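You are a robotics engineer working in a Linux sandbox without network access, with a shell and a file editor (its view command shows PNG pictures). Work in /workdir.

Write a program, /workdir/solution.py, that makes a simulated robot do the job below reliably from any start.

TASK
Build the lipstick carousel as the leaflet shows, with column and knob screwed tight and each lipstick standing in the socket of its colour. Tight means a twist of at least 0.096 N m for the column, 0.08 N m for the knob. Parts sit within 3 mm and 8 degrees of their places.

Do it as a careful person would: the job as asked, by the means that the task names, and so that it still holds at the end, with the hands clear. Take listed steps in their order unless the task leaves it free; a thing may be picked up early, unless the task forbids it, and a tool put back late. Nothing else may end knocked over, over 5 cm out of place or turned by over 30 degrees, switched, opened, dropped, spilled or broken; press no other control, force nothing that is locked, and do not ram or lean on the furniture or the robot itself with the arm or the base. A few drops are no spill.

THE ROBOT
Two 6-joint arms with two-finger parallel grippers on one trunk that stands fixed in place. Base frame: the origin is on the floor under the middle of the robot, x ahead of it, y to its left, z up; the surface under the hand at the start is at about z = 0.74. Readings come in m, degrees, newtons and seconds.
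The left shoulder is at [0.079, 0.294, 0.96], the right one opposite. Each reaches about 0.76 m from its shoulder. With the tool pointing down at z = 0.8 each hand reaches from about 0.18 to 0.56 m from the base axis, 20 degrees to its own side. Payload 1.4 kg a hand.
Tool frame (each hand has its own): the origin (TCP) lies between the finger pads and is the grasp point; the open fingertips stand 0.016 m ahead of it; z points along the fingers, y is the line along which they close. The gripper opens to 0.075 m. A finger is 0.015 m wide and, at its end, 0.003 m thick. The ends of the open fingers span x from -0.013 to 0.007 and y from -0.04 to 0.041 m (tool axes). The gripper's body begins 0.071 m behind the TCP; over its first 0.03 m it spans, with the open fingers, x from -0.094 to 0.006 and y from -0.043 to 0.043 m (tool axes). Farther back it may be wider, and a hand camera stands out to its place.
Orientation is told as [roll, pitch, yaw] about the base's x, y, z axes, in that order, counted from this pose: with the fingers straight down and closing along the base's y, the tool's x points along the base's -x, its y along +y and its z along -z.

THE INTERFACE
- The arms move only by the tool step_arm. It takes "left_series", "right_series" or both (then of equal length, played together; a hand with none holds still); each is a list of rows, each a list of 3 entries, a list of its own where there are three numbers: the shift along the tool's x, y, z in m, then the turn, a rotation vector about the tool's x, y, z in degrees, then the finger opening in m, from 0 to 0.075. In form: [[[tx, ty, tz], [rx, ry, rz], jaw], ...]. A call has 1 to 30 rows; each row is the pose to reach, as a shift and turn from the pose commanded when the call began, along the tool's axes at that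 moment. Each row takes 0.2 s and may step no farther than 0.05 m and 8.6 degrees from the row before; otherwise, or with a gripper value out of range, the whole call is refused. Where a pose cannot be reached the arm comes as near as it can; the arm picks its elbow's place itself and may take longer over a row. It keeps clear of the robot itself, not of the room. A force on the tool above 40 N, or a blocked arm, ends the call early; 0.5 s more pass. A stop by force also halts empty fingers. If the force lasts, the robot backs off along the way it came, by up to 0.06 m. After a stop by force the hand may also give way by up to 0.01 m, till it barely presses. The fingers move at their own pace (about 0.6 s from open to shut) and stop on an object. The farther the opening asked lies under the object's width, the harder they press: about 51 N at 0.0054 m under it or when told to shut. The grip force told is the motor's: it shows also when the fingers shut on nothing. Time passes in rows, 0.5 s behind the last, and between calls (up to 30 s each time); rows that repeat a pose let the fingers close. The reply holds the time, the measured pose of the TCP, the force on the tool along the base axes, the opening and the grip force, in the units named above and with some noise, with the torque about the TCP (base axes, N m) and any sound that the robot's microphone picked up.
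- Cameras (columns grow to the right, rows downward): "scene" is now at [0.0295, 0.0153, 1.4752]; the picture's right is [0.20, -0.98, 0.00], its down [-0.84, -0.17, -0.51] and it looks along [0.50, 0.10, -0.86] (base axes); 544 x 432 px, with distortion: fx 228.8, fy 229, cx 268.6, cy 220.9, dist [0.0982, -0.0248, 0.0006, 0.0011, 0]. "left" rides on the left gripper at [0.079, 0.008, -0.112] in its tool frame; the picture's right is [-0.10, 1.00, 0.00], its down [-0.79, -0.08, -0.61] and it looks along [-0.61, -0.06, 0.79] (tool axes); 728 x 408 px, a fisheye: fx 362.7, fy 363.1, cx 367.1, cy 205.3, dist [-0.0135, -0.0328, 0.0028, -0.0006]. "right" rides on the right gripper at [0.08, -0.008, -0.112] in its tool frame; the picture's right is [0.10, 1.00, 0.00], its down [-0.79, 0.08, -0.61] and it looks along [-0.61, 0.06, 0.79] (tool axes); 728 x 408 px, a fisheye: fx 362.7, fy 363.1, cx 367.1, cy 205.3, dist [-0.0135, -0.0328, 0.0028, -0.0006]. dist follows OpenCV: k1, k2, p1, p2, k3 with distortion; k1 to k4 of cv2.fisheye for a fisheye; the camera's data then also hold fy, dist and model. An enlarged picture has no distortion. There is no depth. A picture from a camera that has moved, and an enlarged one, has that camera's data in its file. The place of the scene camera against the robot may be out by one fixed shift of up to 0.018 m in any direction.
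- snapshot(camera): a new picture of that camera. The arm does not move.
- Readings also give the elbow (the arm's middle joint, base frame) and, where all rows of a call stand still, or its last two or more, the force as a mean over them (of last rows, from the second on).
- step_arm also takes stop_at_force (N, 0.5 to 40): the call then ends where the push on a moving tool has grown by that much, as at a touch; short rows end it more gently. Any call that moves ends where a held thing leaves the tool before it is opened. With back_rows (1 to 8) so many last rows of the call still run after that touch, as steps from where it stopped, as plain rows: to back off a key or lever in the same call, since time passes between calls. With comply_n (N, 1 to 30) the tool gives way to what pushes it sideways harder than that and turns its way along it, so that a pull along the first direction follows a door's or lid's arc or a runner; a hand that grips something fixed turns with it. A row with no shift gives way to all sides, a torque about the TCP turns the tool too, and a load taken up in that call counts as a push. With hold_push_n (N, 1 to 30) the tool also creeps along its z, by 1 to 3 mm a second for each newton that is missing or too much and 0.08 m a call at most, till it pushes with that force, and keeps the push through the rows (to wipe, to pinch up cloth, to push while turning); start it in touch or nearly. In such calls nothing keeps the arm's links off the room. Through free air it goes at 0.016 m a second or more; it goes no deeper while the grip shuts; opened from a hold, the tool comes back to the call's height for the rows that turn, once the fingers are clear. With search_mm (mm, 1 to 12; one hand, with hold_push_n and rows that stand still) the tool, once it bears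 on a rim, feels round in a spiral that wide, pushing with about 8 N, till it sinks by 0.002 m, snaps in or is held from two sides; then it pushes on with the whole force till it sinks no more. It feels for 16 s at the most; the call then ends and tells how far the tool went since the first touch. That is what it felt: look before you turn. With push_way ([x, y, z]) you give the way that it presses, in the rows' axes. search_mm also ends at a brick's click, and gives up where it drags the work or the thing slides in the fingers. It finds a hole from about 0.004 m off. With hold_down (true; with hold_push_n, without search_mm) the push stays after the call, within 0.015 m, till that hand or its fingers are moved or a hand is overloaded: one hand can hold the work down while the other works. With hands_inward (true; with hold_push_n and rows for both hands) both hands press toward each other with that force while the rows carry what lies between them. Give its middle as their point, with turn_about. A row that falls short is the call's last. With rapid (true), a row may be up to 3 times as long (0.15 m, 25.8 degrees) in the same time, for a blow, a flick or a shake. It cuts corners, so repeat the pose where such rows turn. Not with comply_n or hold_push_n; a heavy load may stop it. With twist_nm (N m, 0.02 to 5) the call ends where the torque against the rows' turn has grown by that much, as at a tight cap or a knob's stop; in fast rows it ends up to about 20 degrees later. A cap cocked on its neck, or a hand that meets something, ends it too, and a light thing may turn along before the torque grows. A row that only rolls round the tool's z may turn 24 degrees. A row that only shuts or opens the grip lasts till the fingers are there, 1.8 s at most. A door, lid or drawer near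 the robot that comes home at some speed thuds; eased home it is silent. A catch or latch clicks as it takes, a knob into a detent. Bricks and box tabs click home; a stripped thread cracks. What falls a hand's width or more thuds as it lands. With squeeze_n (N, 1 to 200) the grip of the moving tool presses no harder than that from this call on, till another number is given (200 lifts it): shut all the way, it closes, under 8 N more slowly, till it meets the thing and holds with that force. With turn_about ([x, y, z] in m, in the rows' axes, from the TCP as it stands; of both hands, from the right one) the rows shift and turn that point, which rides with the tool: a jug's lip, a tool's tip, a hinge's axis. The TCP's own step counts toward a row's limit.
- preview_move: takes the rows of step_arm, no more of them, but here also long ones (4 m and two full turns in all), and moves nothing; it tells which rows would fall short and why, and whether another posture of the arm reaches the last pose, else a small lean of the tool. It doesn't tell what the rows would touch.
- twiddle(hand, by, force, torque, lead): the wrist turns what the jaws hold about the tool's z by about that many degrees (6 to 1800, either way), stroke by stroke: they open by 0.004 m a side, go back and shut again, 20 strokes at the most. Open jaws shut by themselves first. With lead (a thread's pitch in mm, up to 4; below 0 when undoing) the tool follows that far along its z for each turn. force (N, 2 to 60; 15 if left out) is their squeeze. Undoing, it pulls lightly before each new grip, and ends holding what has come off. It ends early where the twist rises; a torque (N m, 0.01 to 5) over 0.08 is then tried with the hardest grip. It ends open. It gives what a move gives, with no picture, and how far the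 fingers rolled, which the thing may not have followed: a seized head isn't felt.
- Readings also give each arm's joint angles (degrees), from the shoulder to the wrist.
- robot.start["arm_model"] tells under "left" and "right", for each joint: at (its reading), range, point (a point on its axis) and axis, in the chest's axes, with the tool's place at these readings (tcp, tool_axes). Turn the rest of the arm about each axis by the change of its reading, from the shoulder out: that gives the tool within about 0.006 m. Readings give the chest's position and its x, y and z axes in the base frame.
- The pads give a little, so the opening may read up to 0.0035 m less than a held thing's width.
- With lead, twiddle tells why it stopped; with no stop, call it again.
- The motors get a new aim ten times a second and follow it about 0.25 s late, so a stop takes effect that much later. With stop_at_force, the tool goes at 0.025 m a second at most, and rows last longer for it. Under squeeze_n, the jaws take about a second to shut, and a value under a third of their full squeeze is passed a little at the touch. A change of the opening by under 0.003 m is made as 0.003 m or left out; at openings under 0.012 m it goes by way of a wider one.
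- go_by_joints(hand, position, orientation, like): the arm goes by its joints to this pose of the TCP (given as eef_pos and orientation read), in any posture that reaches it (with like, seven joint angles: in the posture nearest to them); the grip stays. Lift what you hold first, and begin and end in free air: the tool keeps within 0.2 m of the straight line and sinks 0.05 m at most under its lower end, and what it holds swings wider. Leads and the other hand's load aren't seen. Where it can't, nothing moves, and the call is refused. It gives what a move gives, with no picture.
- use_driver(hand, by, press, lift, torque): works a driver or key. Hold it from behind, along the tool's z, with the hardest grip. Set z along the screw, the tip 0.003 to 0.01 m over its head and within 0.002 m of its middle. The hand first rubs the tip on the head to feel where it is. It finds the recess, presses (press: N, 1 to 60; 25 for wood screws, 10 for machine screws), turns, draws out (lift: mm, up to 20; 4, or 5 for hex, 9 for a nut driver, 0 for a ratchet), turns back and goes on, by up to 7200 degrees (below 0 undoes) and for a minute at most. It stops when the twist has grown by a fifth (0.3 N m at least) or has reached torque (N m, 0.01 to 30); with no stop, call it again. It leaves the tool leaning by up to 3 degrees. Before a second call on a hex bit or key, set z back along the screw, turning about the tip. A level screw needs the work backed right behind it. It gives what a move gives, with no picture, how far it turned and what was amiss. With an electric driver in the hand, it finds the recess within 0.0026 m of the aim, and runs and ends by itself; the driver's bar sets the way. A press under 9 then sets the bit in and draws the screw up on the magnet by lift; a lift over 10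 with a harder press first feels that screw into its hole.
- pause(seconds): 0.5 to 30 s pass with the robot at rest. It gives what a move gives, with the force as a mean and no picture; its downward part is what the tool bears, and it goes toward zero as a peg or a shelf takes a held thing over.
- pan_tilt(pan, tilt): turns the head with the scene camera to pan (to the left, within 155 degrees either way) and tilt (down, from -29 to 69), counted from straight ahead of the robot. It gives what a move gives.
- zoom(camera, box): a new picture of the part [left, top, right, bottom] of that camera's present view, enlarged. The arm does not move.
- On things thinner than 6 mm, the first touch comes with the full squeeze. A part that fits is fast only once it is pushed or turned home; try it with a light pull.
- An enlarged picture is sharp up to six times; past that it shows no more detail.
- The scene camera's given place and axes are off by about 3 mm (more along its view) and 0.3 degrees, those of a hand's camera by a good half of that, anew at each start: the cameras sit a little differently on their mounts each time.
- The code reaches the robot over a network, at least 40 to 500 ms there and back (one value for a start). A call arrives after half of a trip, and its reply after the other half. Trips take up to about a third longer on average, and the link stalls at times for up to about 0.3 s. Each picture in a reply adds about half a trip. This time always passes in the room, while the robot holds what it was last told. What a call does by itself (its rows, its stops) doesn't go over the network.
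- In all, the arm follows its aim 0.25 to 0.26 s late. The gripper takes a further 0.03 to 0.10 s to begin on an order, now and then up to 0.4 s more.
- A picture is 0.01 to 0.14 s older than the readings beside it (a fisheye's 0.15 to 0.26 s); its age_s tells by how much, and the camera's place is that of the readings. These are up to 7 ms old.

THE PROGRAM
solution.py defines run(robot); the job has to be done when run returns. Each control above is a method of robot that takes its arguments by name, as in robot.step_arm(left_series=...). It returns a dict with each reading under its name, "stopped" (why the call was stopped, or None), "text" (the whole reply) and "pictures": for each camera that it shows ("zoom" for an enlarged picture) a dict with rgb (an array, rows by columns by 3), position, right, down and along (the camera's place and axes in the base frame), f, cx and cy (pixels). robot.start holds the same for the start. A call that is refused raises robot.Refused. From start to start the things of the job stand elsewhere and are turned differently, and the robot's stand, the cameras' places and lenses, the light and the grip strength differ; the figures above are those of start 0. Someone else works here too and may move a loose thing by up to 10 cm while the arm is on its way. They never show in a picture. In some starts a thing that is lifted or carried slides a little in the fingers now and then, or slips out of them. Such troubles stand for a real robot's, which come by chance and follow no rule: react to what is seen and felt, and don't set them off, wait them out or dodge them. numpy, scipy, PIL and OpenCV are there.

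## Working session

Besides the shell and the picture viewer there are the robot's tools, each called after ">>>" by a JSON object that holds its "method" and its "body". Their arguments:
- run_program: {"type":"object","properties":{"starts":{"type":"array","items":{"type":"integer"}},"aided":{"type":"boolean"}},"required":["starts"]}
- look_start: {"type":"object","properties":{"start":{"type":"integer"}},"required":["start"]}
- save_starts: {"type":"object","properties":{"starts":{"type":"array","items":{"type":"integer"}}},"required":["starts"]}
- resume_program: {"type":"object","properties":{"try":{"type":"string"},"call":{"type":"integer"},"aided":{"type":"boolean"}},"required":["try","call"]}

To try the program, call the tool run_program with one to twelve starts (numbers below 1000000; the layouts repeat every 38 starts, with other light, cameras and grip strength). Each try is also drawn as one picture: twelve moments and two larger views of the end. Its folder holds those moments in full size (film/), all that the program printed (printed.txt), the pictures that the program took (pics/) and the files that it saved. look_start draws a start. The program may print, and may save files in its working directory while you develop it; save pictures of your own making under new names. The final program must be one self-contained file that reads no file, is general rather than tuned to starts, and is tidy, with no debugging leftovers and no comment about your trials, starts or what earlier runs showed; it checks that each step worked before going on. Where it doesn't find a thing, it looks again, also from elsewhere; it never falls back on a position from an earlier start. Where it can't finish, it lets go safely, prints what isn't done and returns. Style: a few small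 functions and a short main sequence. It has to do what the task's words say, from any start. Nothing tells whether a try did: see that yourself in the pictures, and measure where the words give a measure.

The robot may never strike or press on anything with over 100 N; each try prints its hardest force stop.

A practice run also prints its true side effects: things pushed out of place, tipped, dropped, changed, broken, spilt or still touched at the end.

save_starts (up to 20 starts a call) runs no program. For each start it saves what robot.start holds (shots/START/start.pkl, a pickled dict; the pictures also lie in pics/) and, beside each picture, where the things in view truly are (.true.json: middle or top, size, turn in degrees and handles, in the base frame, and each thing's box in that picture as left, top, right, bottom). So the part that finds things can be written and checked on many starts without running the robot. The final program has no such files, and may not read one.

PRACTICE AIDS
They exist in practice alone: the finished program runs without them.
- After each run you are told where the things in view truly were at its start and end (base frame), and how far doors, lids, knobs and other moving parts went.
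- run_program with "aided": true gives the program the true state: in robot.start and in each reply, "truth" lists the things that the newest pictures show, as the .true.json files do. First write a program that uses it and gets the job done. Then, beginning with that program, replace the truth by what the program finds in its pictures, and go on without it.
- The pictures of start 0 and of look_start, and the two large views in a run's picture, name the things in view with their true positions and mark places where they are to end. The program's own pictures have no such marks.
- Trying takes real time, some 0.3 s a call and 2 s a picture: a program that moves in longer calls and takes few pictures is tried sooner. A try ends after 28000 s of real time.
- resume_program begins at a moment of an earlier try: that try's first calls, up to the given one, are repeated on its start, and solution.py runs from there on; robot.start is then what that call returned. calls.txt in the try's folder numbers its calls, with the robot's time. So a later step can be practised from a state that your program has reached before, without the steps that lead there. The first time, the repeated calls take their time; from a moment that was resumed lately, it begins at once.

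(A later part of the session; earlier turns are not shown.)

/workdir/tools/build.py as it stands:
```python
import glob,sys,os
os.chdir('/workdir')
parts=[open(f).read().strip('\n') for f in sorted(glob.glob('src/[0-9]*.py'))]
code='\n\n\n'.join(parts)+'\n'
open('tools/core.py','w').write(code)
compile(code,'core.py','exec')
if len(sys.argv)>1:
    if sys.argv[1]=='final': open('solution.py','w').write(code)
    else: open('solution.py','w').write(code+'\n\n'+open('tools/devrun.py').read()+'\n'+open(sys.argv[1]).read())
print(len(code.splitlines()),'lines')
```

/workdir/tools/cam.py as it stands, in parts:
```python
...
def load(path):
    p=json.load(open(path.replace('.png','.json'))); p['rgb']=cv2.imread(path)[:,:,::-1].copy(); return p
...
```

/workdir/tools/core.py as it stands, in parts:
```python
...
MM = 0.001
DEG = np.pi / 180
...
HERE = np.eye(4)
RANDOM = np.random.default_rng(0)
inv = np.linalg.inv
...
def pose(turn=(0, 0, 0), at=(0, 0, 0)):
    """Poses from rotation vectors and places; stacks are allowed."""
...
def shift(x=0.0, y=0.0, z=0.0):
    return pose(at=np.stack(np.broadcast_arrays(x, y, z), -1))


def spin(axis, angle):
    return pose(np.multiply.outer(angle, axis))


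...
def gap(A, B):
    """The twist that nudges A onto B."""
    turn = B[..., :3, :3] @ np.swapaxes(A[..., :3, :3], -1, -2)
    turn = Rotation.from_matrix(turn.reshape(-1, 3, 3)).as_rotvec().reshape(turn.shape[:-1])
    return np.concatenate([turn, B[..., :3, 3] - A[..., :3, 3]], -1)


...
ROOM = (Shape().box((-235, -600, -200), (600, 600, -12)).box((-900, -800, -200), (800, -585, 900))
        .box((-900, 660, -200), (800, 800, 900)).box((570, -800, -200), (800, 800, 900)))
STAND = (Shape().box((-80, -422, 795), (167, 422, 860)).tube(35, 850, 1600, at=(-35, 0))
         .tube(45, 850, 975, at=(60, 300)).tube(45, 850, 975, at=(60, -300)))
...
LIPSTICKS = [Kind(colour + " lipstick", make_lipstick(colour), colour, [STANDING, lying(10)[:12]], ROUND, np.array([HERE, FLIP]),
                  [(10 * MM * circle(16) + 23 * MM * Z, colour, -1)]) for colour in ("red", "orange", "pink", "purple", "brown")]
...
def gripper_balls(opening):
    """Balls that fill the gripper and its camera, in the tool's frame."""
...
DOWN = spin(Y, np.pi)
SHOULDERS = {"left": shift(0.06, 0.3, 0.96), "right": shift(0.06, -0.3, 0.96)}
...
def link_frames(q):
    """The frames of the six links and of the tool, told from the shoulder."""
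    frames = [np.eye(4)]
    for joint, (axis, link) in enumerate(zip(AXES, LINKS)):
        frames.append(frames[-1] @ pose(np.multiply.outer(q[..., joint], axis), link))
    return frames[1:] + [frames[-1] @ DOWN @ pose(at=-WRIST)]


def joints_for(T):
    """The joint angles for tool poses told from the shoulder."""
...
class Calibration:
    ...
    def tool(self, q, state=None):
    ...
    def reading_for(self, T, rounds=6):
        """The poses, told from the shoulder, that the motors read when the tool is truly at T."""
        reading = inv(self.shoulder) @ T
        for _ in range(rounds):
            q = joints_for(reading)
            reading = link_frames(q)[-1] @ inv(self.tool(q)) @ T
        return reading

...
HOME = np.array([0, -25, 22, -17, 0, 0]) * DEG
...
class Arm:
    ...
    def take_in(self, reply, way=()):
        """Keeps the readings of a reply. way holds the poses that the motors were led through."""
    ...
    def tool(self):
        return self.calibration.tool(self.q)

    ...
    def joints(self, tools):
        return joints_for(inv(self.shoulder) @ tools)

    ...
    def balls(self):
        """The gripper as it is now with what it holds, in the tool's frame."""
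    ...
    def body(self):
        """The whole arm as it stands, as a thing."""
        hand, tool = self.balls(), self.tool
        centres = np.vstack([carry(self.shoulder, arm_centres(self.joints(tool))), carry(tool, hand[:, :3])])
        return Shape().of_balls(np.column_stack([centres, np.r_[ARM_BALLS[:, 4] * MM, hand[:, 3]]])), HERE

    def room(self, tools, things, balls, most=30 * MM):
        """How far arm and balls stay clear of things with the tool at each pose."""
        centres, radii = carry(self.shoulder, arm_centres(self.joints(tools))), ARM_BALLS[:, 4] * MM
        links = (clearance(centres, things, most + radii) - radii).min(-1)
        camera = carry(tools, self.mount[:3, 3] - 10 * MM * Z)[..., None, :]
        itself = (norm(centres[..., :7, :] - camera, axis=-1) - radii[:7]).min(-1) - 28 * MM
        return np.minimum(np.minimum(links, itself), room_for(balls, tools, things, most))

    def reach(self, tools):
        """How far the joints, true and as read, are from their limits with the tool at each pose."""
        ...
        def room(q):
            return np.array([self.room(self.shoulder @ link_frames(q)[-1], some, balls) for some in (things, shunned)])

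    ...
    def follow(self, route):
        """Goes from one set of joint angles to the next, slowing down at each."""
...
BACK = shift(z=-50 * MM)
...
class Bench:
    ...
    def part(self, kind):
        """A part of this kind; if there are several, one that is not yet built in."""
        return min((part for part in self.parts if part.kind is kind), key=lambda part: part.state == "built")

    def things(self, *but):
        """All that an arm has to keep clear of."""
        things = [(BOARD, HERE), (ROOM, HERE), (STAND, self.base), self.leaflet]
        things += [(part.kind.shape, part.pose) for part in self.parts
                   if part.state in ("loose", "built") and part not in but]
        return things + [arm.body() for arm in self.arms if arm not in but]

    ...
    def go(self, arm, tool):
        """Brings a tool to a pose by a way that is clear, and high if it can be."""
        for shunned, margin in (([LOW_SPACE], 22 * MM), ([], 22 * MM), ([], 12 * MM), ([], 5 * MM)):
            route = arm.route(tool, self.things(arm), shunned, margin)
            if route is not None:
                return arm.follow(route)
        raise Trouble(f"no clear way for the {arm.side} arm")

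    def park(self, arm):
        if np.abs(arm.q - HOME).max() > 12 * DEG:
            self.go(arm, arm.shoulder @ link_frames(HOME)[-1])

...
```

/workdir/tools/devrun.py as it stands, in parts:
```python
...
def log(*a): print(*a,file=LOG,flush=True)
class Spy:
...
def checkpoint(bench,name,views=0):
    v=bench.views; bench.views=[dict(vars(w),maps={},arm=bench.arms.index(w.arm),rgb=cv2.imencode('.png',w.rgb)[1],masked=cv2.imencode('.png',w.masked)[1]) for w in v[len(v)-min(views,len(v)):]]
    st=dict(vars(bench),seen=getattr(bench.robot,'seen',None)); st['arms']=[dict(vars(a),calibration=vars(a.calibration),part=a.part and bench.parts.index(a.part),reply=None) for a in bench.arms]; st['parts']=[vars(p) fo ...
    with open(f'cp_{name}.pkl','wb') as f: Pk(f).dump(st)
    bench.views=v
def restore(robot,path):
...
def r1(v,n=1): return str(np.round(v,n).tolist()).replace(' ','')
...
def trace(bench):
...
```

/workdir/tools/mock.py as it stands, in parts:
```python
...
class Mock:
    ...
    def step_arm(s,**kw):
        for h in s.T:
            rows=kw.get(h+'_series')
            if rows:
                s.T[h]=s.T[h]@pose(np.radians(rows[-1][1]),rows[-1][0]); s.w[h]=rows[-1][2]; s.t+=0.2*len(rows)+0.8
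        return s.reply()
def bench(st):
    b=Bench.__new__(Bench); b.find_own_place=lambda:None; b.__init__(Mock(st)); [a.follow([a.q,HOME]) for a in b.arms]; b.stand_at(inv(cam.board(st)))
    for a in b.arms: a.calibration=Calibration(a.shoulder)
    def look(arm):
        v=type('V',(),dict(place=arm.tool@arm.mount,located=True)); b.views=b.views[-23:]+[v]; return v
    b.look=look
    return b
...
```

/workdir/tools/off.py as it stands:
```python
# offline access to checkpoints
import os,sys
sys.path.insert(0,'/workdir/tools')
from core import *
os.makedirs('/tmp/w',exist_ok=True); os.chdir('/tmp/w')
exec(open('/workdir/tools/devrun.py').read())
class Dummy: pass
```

```bash
cd /workdir; export PYTHONPATH=$PYTHONPATH:/workdir/tools OMP_NUM_THREADS=1; cat > /tmp/a.py <<'E'
from off import *
b=restore(Dummy(),'/workdir/runs/028_start5/cp_v730.pkl')
a=b.arms[0]
print('q read',a.q/DEG); print('q true',a.joints(a.tool)/DEG); print('aim q',joints_for(a.aim)/DEG); print('lag',a.lag*U,'aim-read',gap(a.read,a.aim)*U)
print('tool',a.tool[:3,3]/MM, 'base frame',(SHOULDERS['left']@a.read)[:3,3], (SHOULDERS['left']@a.aim)[:3,3])
print(a.calibration.state[:10]/DEG)
print([(p.kind.name,p.state) for p in b.parts])
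print(a.room(a.tool[None],[(STAND,b.base)],a.balls(),.1), a.room(a.tool[None],b.things(a),a.balls(),.1))
print('other',b.arms[1].q/DEG)
p=b.part(LIPSTICKS[3]); print(p.pose[:3,3]/MM, (inv(p.pose)@a.tool@inv(BACK))[:3,3]/MM)
E
python /tmp/a.py
```

```text
q read [-58.62  57.91 -22.99 -28.01 -14.93  55.59]
q true [-58.01  57.42 -21.71 -27.26 -13.38  56.68]
aim q [-60.91  57.65 -31.36 -19.54 -15.48  58.46]
lag [  0.4    0.48   0.52 -12.38 -14.    14.  ] aim-read [  0.4    0.48   0.52 -12.28 -18.5   38.07]
tool [-158.5   -88.05   33.35] base frame [ 0.22 -0.11  0.79] [ 0.2  -0.12  0.83]
[-0.32  0.1   0.5   0.73  0.4   1.8   0.42  0.27  0.17 -0.01]
[('divider', 'built'), ('divider', 'built'), ('divider', 'built'), ('divider', 'built'), ('red lipstick', 'built'), ('orange lipstick', 'built'), ('pink lipstick', 'built'), ('purple lipstick', 'loose'), ('brown lipstick', 'loose'), ('lower tier', 'built'), ('upper tier', 'built'), ('column', 'built'), ('knob', 'built'), ('bearing ring', 'built'), ('foot', 'built')]
[0.04] [0.01]
other [ -0.49 -25.94  21.55 -18.62  -0.24   1.09]
[-113.73  -93.47   -2.58] [-12.21   4.92  58.41]
```

```bash
cd /workdir; export PYTHONPATH=$PYTHONPATH:/workdir/tools OMP_NUM_THREADS=1
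cat > tools/x14.py <<'E'
def run(robot):
    robot=Spy(robot); bench=restore(robot,'/workdir/runs/028_start5/cp_393.pkl'); trace(bench)
    old=restore(robot,'/workdir/runs/028_start5/cp_v730.pkl')
    for a in bench.arms: bench.park(a)
    def preview(arm,readings):
        rows=[[t[3:].tolist(),(t[:3]/DEG).tolist(),0.03] for t in gap(HERE,inv(arm.aim)@readings)]
        try: return robot.r.preview_move(**{arm.side+'_series':rows})
        except robot.Refused as e: return {'text':'REFUSED '+str(e)}
    arm=bench.arms[0]
    r=preview(arm,old.arms[0].aim[None]); log({k:v for k,v in r.items() if k!='pictures'})
    res=[]
    for arm in bench.arms:
        n=6000
        at=RANDOM.uniform([-.22,-.45,0],[.15,.45,.25],(n,3))
        T=pose(at=at)@spin(Z,RANDOM.uniform(0,7,n))@spin(X,RANDOM.uniform(0,60,n)*DEG)@spin(Z,RANDOM.uniform(0,7,n))@DOWN
        T=T[arm.reach(T)>1*DEG]
        room=arm.room(T,[(STAND,bench.base),(ROOM,HERE),bench.arms[arm is bench.arms[0]].body()],gripper_balls(.03),.2)
        T=T[room>.003][:170]
        for t in T:
            rd=arm.calibration.reading_for(t); r=preview(arm,rd[None]); res.append((arm.side,t,rd,r['text']))
    pickle.dump(res,open('prev.pkl','wb')); checkpoint(bench,'end')
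E
python tools/build.py tools/x14.py
```

```text
2082 lines
```

>>> {"method": "resume_program", "body": {"try": "028_start5", "call": 393, "aided": true}}

```text
start 5: the program ran to its end; ended at 894 s after 342 calls; force stops 0; side effects: none; picture: runs/030_start5/film.png
truly, at the start (base frame, m): bearing ring middle [0.363, 0.102, 0.756], turned -96.0 degrees; lower tier middle [0.411, 0.305, 0.767], turned 5.0 degrees; divider middle [0.428, 0.168, 0.782], turned 0.0 degrees; divider middle [0.428, 0.138, 0.782], turned 0.0 degrees; divider middle [0.428, 0.108, 0.782], turned 0.0 degrees; divider middle [0.428, 0.078, 0.782], turned 0.0 degrees; upper tier middle [0.34, -0.352, 0.764], turned 146.0 degrees; lipstick middle [0.425, -0.103, 0.788], turned -9.0 degrees; lipstick middle [0.466, -0.08, 0.788], turned -19.0 degrees; lipstick middle [0.516, -0.212, 0.755], turned 48.0 degrees; lipstick middle [0.23, -0.103, 0.75], turned -91.0 degrees; lipstick middle [0.446, -0.17, 0.788], turned -90.0 degrees; column middle [0.274, -0.153, 0.764], turned 78.0 degrees; knob middle [0.318, -0.2, 0.766], turned -90.0 degrees; carousel foot middle [0.38, -0.01, 0.785], turned -90.0 degrees; carousel board middle [0.38, -0.01, 0.752], turned -90.0 degrees
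truly, at the end (base frame, m): lower tier middle [0.38, -0.009, 0.791], turned -102.0 degrees; divider middle [0.425, -0.016, 0.811], turned -12.0 degrees; divider middle [0.371, -0.054, 0.811], turned -102.0 degrees; divider middle [0.336, 0.002, 0.811], turned -12.0 degrees; divider middle [0.389, 0.035, 0.811], turned -102.0 degrees; upper tier middle [0.381, -0.01, 0.87], turned 162.0 degrees; lipstick middle [0.425, -0.103, 0.788], turned -9.0 degrees; lipstick middle [0.466, -0.08, 0.788], turned -19.0 degrees; lipstick middle [0.516, -0.212, 0.754], turned 63.0 degrees; lipstick middle [0.23, -0.103, 0.75], turned -91.0 degrees; lipstick middle [0.446, -0.17, 0.788], turned -90.0 degrees; column middle [0.38, -0.009, 0.851], turned -100.0 degrees; knob middle [0.38, -0.009, 0.906], turned -169.0 degrees; carousel foot middle [0.38, -0.009, 0.785], turned -91.0 degrees; carousel board middle [0.38, -0.01, 0.752], turned -90.0 degrees
```

```bash
cd /workdir; export PYTHONPATH=$PYTHONPATH:/workdir/tools OMP_NUM_THREADS=1; cut -c1-900 runs/030_start5/log.txt; cat > /tmp/a.py <<'E'
from off import *
import re,collections
res=pickle.load(open('/workdir/runs/030_start5/prev.pkl','rb'))
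c=collections.Counter(re.sub(r'-?[\d.]+','#',r[3]) for r in res)
for k,v in c.most_common(12): print(v,k[:400])
E
python /tmp/a.py
```

```text
{'stopped': None, 'text': 'every row is in reach', 'every row is in reach': '', 'truth': [{'name': 'lower tier', 'centre': [0.38, -0.009, 0.791], 'size': [0.156, 0.156, 0.03], 'yaw': -102.0, 'tilt': 0, 'foot_top_z': [0.776, 0.806]}, {'name': 'divider', 'centre': [0.371, -0.054, 0.811], 'size': [0.05, 0.003, 0.06], 'yaw': -102.0, 'tilt': 0, 'foot_top_z': [0.781, 0.841]}, {'name': 'divider', 'centre': [0.336, 0.002, 0.811], 'size': [0.05, 0.003, 0.06], 'yaw': -12.0, 'tilt': 6, 'foot_top_z': [0.781, 0.841]}, {'name': 'divider', 'centre': [0.389, 0.035, 0.811], 'size': [0.05, 0.003, 0.06], 'yaw': -102.0, 'tilt': 0, 'foot_top_z': [0.781, 0.841]}, {'name': 'upper tier', 'centre': [0.381, -0.01, 0.87], 'size': [0.116, 0.116, 0.024], 'yaw': 162.0, 'tilt': 0, 'foot_top_z': [0.858, 0.882]}, {'name': 'lipstick', 'centre': [0.425, -0.103, 0.788], 'size': [0.02, 0.02, 0.072], 'yaw': -9.0, 'tilt': 0, 
336 every row is in reach
2 left hand would fall short: row # (row #: the arm would meet the other arm; short by # m and # degrees; no clear posture reaches the last pose from here; it does with the tool turned by [#, #, #] degrees about the base axes)
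1 left hand would fall short: row # (row #: the arm would meet the robot's body; short by # m and # degrees; another posture of the arm reaches the last pose)
1 right hand would fall short: row # (row #: the arm would meet the other arm; short by # m and # degrees; no clear posture reaches the last pose from here; it does with the tool turned by [#, #, #] degrees about the base axes)
```

```bash
cd /workdir; export PYTHONPATH=$PYTHONPATH:/workdir/tools OMP_NUM_THREADS=1; cat > tools/x14.py <<'E'
def run(robot):
    robot=Spy(robot); bench=restore(robot,'/workdir/runs/028_start5/cp_393.pkl'); trace(bench)
    L,R=bench.arms
    for a in bench.arms: bench.park(a)
    def preview(arm,readings):
        rows=[[t[3:].tolist(),(t[:3]/DEG).tolist(),0.03] for t in gap(HERE,inv(arm.aim)@readings)]
        try: return robot.r.preview_move(**{arm.side+'_series':rows})
        except robot.Refused as e: return {'text':'REFUSED '+str(e)}
    def st(a): return f"{r1(gap(a.read,a.aim)*U)} q {r1(a.q/DEG,0)}"
    log('lags',st(L),st(R))
    # falling short at a joint limit
    def raw(a,aims):
        rows=[[t[3:].tolist(),(t[:3]/DEG).tolist(),0.03] for t in gap(HERE,inv(a.aim)@aims)]
        r=robot.step_arm(**{a.side+'_series':rows}); a.take_in(r); a.aim=aims[-1]; log(st(a),'|',r['stopped'],'|',[k[:150] for k in r if not k.startswith(('left_','right_','clock','truth','text','stopped','pictures','chest','head'))], r['text'][:260].replace('\n',' / '))
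    a0=R.aim; q0=joints_for(a0)
    way=link_frames(q0+np.outer(np.r_[np.arange(1,9),8,8],[0,0,0,4*DEG,0,0]))[-1]
    raw(R,way); raw(R,way[-1:]); raw(R,np.concatenate([way[::-1],[a0,a0]])); raw(R,np.array([a0,a0]))
    R.aim=R.read; R.lag=np.zeros(6); R.follow([R.q,HOME])
    res=[]
    for yaw in (0,60):
        hover=shift(z=.2)@spin(Z,yaw*DEG)@DOWN@spin(Y,-25*DEG)
        if R.reach(hover[None])[0]<0: hover=shift(z=.2)@spin(Z,yaw*DEG)@DOWN@spin(Y,25*DEG)
        if R.reach(hover[None])[0]<0: log('no hover'); continue
        bench.go(R,hover); n=8000; arm=L
        at=RANDOM.uniform([-.2,0,.05],[.15,.25,.35],(n,3))
        T=pose(at=at)@spin(Z,RANDOM.uniform(0,7,n))@spin(X,RANDOM.uniform(0,60,n)*DEG)@spin(Z,RANDOM.uniform(0,7,n))@DOWN
        T=T[arm.reach(T)>1*DEG]; T=T[arm.room(T,[(STAND,bench.base)],gripper_balls(.03),.2)>.02]
        room=arm.room(T,[R.body()],gripper_balls(.03),.2)
        ok=(room>0)&(room<.07)
        for t,r in list(zip(T[ok],room[ok]))[:70]:
            res.append((r,preview(arm,arm.calibration.reading_for(t)[None])['text']))
    log('ok',r1(sorted(r/MM for r,t in res if 'every' in t),0))
    log('way',r1(sorted(r/MM for r,t in res if 'another' in t),0))
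    log('no',r1(sorted(r/MM for r,t in res if 'no clear' in t),0))
E
python tools/build.py tools/x14.py; python - <<'E'
from off import *
res=pickle.load(open('/workdir/runs/030_start5/prev.pkl','rb')); b=restore(Dummy(),'/workdir/runs/030_start5/cp_end.pkl')
for s,t,rd,x in res:
    if 'every' not in x:
        a=b.arms[s=='right']; o=b.arms[s!='right']
        print(s,a.room(t[None],[(STAND,b.base)],gripper_balls(.03),.2),a.room(t[None],[o.body()],gripper_balls(.03),.2),joints_for(rd)/DEG,x[30:130])
E
```

```text
2082 lines
left [0.] [0.12] [-20.89  -3.89  65.23 -79.89  24.95  -1.49] w 1 (row 1: the arm would meet the robot's body; short by 0.074 m and 9.0 degrees; another posture o
left [0.04] [0.02] [ -70.14   62.23  -43.23  -33.23   15.74 -109.69] w 1 (row 1: the arm would meet the other arm; short by 0.008 m and 2.0 degrees; no clear posture rea
left [0.04] [0.02] [-71.29  59.34 -30.53 -63.31  -1.22 -21.11] w 1 (row 1: the arm would meet the other arm; short by 0.003 m and 0.0 degrees; no clear posture rea
right [0.04] [0.02] [ 70.28  57.64 -49.91 -18.09 -11.23  19.24] ow 1 (row 1: the arm would meet the other arm; short by 0.011 m and 2.0 degrees; no clear posture re
```

>>> {"method": "resume_program", "body": {"try": "028_start5", "call": 393, "aided": true}}

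```text
start 5: the program ran to its end; ended at 883 s after 148 calls; force stops 0; side effects: none; picture: runs/031_start5/film.png
truly, at the start (base frame, m): bearing ring middle [0.363, 0.102, 0.756], turned -96.0 degrees; lower tier middle [0.411, 0.305, 0.767], turned 5.0 degrees; divider middle [0.428, 0.168, 0.782], turned 0.0 degrees; divider middle [0.428, 0.138, 0.782], turned 0.0 degrees; divider middle [0.428, 0.108, 0.782], turned 0.0 degrees; divider middle [0.428, 0.078, 0.782], turned 0.0 degrees; upper tier middle [0.34, -0.352, 0.764], turned 146.0 degrees; lipstick middle [0.425, -0.103, 0.788], turned -9.0 degrees; lipstick middle [0.466, -0.08, 0.788], turned -19.0 degrees; lipstick middle [0.516, -0.212, 0.755], turned 48.0 degrees; lipstick middle [0.23, -0.103, 0.75], turned -91.0 degrees; lipstick middle [0.446, -0.17, 0.788], turned -90.0 degrees; column middle [0.274, -0.153, 0.764], turned 78.0 degrees; knob middle [0.318, -0.2, 0.766], turned -90.0 degrees; carousel foot middle [0.38, -0.01, 0.785], turned -90.0 degrees; carousel board middle [0.38, -0.01, 0.752], turned -90.0 degrees
truly, at the end (base frame, m): lower tier middle [0.38, -0.009, 0.791], turned -102.0 degrees; divider middle [0.371, -0.054, 0.811], turned -102.0 degrees; divider middle [0.336, 0.002, 0.811], turned -12.0 degrees; divider middle [0.389, 0.035, 0.811], turned -102.0 degrees; upper tier middle [0.381, -0.01, 0.87], turned 162.0 degrees; lipstick middle [0.425, -0.103, 0.788], turned -9.0 degrees; lipstick middle [0.466, -0.08, 0.788], turned -19.0 degrees; lipstick middle [0.516, -0.212, 0.754], turned 63.0 degrees; lipstick middle [0.23, -0.103, 0.75], turned -91.0 degrees; lipstick middle [0.446, -0.17, 0.788], turned -90.0 degrees;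 column middle [0.38, -0.009, 0.851], turned -100.0 degrees; knob middle [0.38, -0.009, 0.906], turned -169.0 degrees; carousel foot middle [0.38, -0.009, 0.785], turned -91.0 degrees; carousel board middle [0.38, -0.01, 0.752], turned -90.0 degrees; carousel leaflet middle [0.664, -0.09, 0.873], turned -97.0 degrees
```

```bash
cd /workdir; cat runs/031_start5/log.txt | cut -c1-700
```

```text
lags [0.1,-0.0,0.0,0.8,1.4,0.1] q [-1.0,-25.0,23.0,-18.0,0.0,-0.0] [-0.2,0.1,0.2,0.5,0.3,-0.0] q [-1.0,-27.0,22.0,-18.0,0.0,1.0]
[-0.0,15.9,-0.1,-65.0,0.1,14.7] q [-1.0,-27.0,23.0,-2.0,-0.0,1.0] | None | ['right hand out of reach, approached as far as the arm can', "right joints allow a turn about the tool's z of"] clock: 844.6 / left_eef_pos: [0.2517, 0.2962, 1.0286] / left_orientation: [0.3, -20.4, -1.5] / left_force: [0.6, -0.1, -0.7] / left_torque: [0.0, 0.01, -0.02] / left_gripper_width: 0.0152 / left_finger_force: 0.1 / left_joint angles: [1.5, -25.3, 0.0, 112.9, 72.1, 90.3, 0.0
[-0.0,15.9,-0.1,-65.0,0.1,14.7] q [-1.0,-27.0,23.0,-2.0,-0.0,1.0] | None | ["right joints allow a turn about the tool's z of"] clock: 845.5 / left_eef_pos: [0.2517, 0.2962, 1.0286] / left_orientation: [0.3, -20.4, -1.5] / left_force: [0.1, 0.7, 0.3] / left_mean force: [-0.08, -0.29, 0.15] / left_torque: [0.02, -0.02, 0.0] / left_gripper_width: 0.0152 / left_finger_force: 0.2 / left_joint angles: [1.5
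[0.1,15.6,0.0,-61.1,0.7,-22.1] q [-1.0,-27.0,23.0,-34.0,-0.0,2.0] | None | ["right joints allow a turn about the tool's z of"] clock: 848.5 / left_eef_pos: [0.2517, 0.2962, 1.0286] / left_orientation: [0.3, -20.4, -1.5] / left_force: [0.1, 0.2, -0.6] / left_torque: [-0.01, -0.01, 0.0] / left_gripper_width: 0.0152 / left_finger_force: 0.0 / left_joint angles: [1.5, -25.3, 0.0, 112.9, 72.1, 90.3, 0.0
[0.1,15.6,0.0,-61.1,0.7,-22.0] q [-1.0,-27.0,23.0,-34.0,-0.0,2.0] | None | ["right joints allow a turn about the tool's z of"] clock: 849.6 / left_eef_pos: [0.2517, 0.2962, 1.0286] / left_orientation: [0.3, -20.4, -1.5] / left_force: [-0.2, -0.6, 0.2] / left_mean force: [0.09, 0.22, 0.31] / left_torque: [0.02, 0.02, -0.02] / left_gripper_width: 0.0152 / left_finger_force: 0.0 / left_joint angles: [1.
ok [1.0,1.0,2.0,3.0,5.0,8.0,10.0,13.0,14.0,14.0,15.0,15.0,16.0,17.0,17.0,18.0,19.0,19.0,19.0,20.0,21.0,21.0,22.0,22.0,23.0,24.0,24.0,26.0,26.0,27.0,28.0,28.0,29.0,30.0,30.0,30.0,30.0,30.0,31.0,31.0,32.0,32.0,32.0,33.0,33.0,33.0,34.0,34.0,34.0,34.0,34.0,35.0,35.0,35.0,36.0,37.0,38.0,38.0,38.0,40.0,40.0,41.0,41.0,41.0,42.0,42.0,42.0,43.0,43.0,43.0,44.0,45.0,45.0,45.0,45.0,46.0,46.0,46.0,48.0,48.0,48.0,48.0,50.0,50.0,50.0,51.0,51.0,51.0,51.0,53.0,53.0,53.0,54.0,54.0,54.0,55.0,56.0,56.0,56.0,57.0,57.0,58.0,58.0,59.0,59.0,60.0,60.0,60.0,60.0,64.0,64.0,64.0,64.0,64.0,65.0,66.0,66.0,66.0,67.0,68.0,69.0,69.0,69.0]
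way [21.0,23.0]
no [1.0,2.0,2.0,2.0,5.0,7.0,7.0,9.0,9.0,11.0,12.0,13.0,15.0,20.0,25.0]
```

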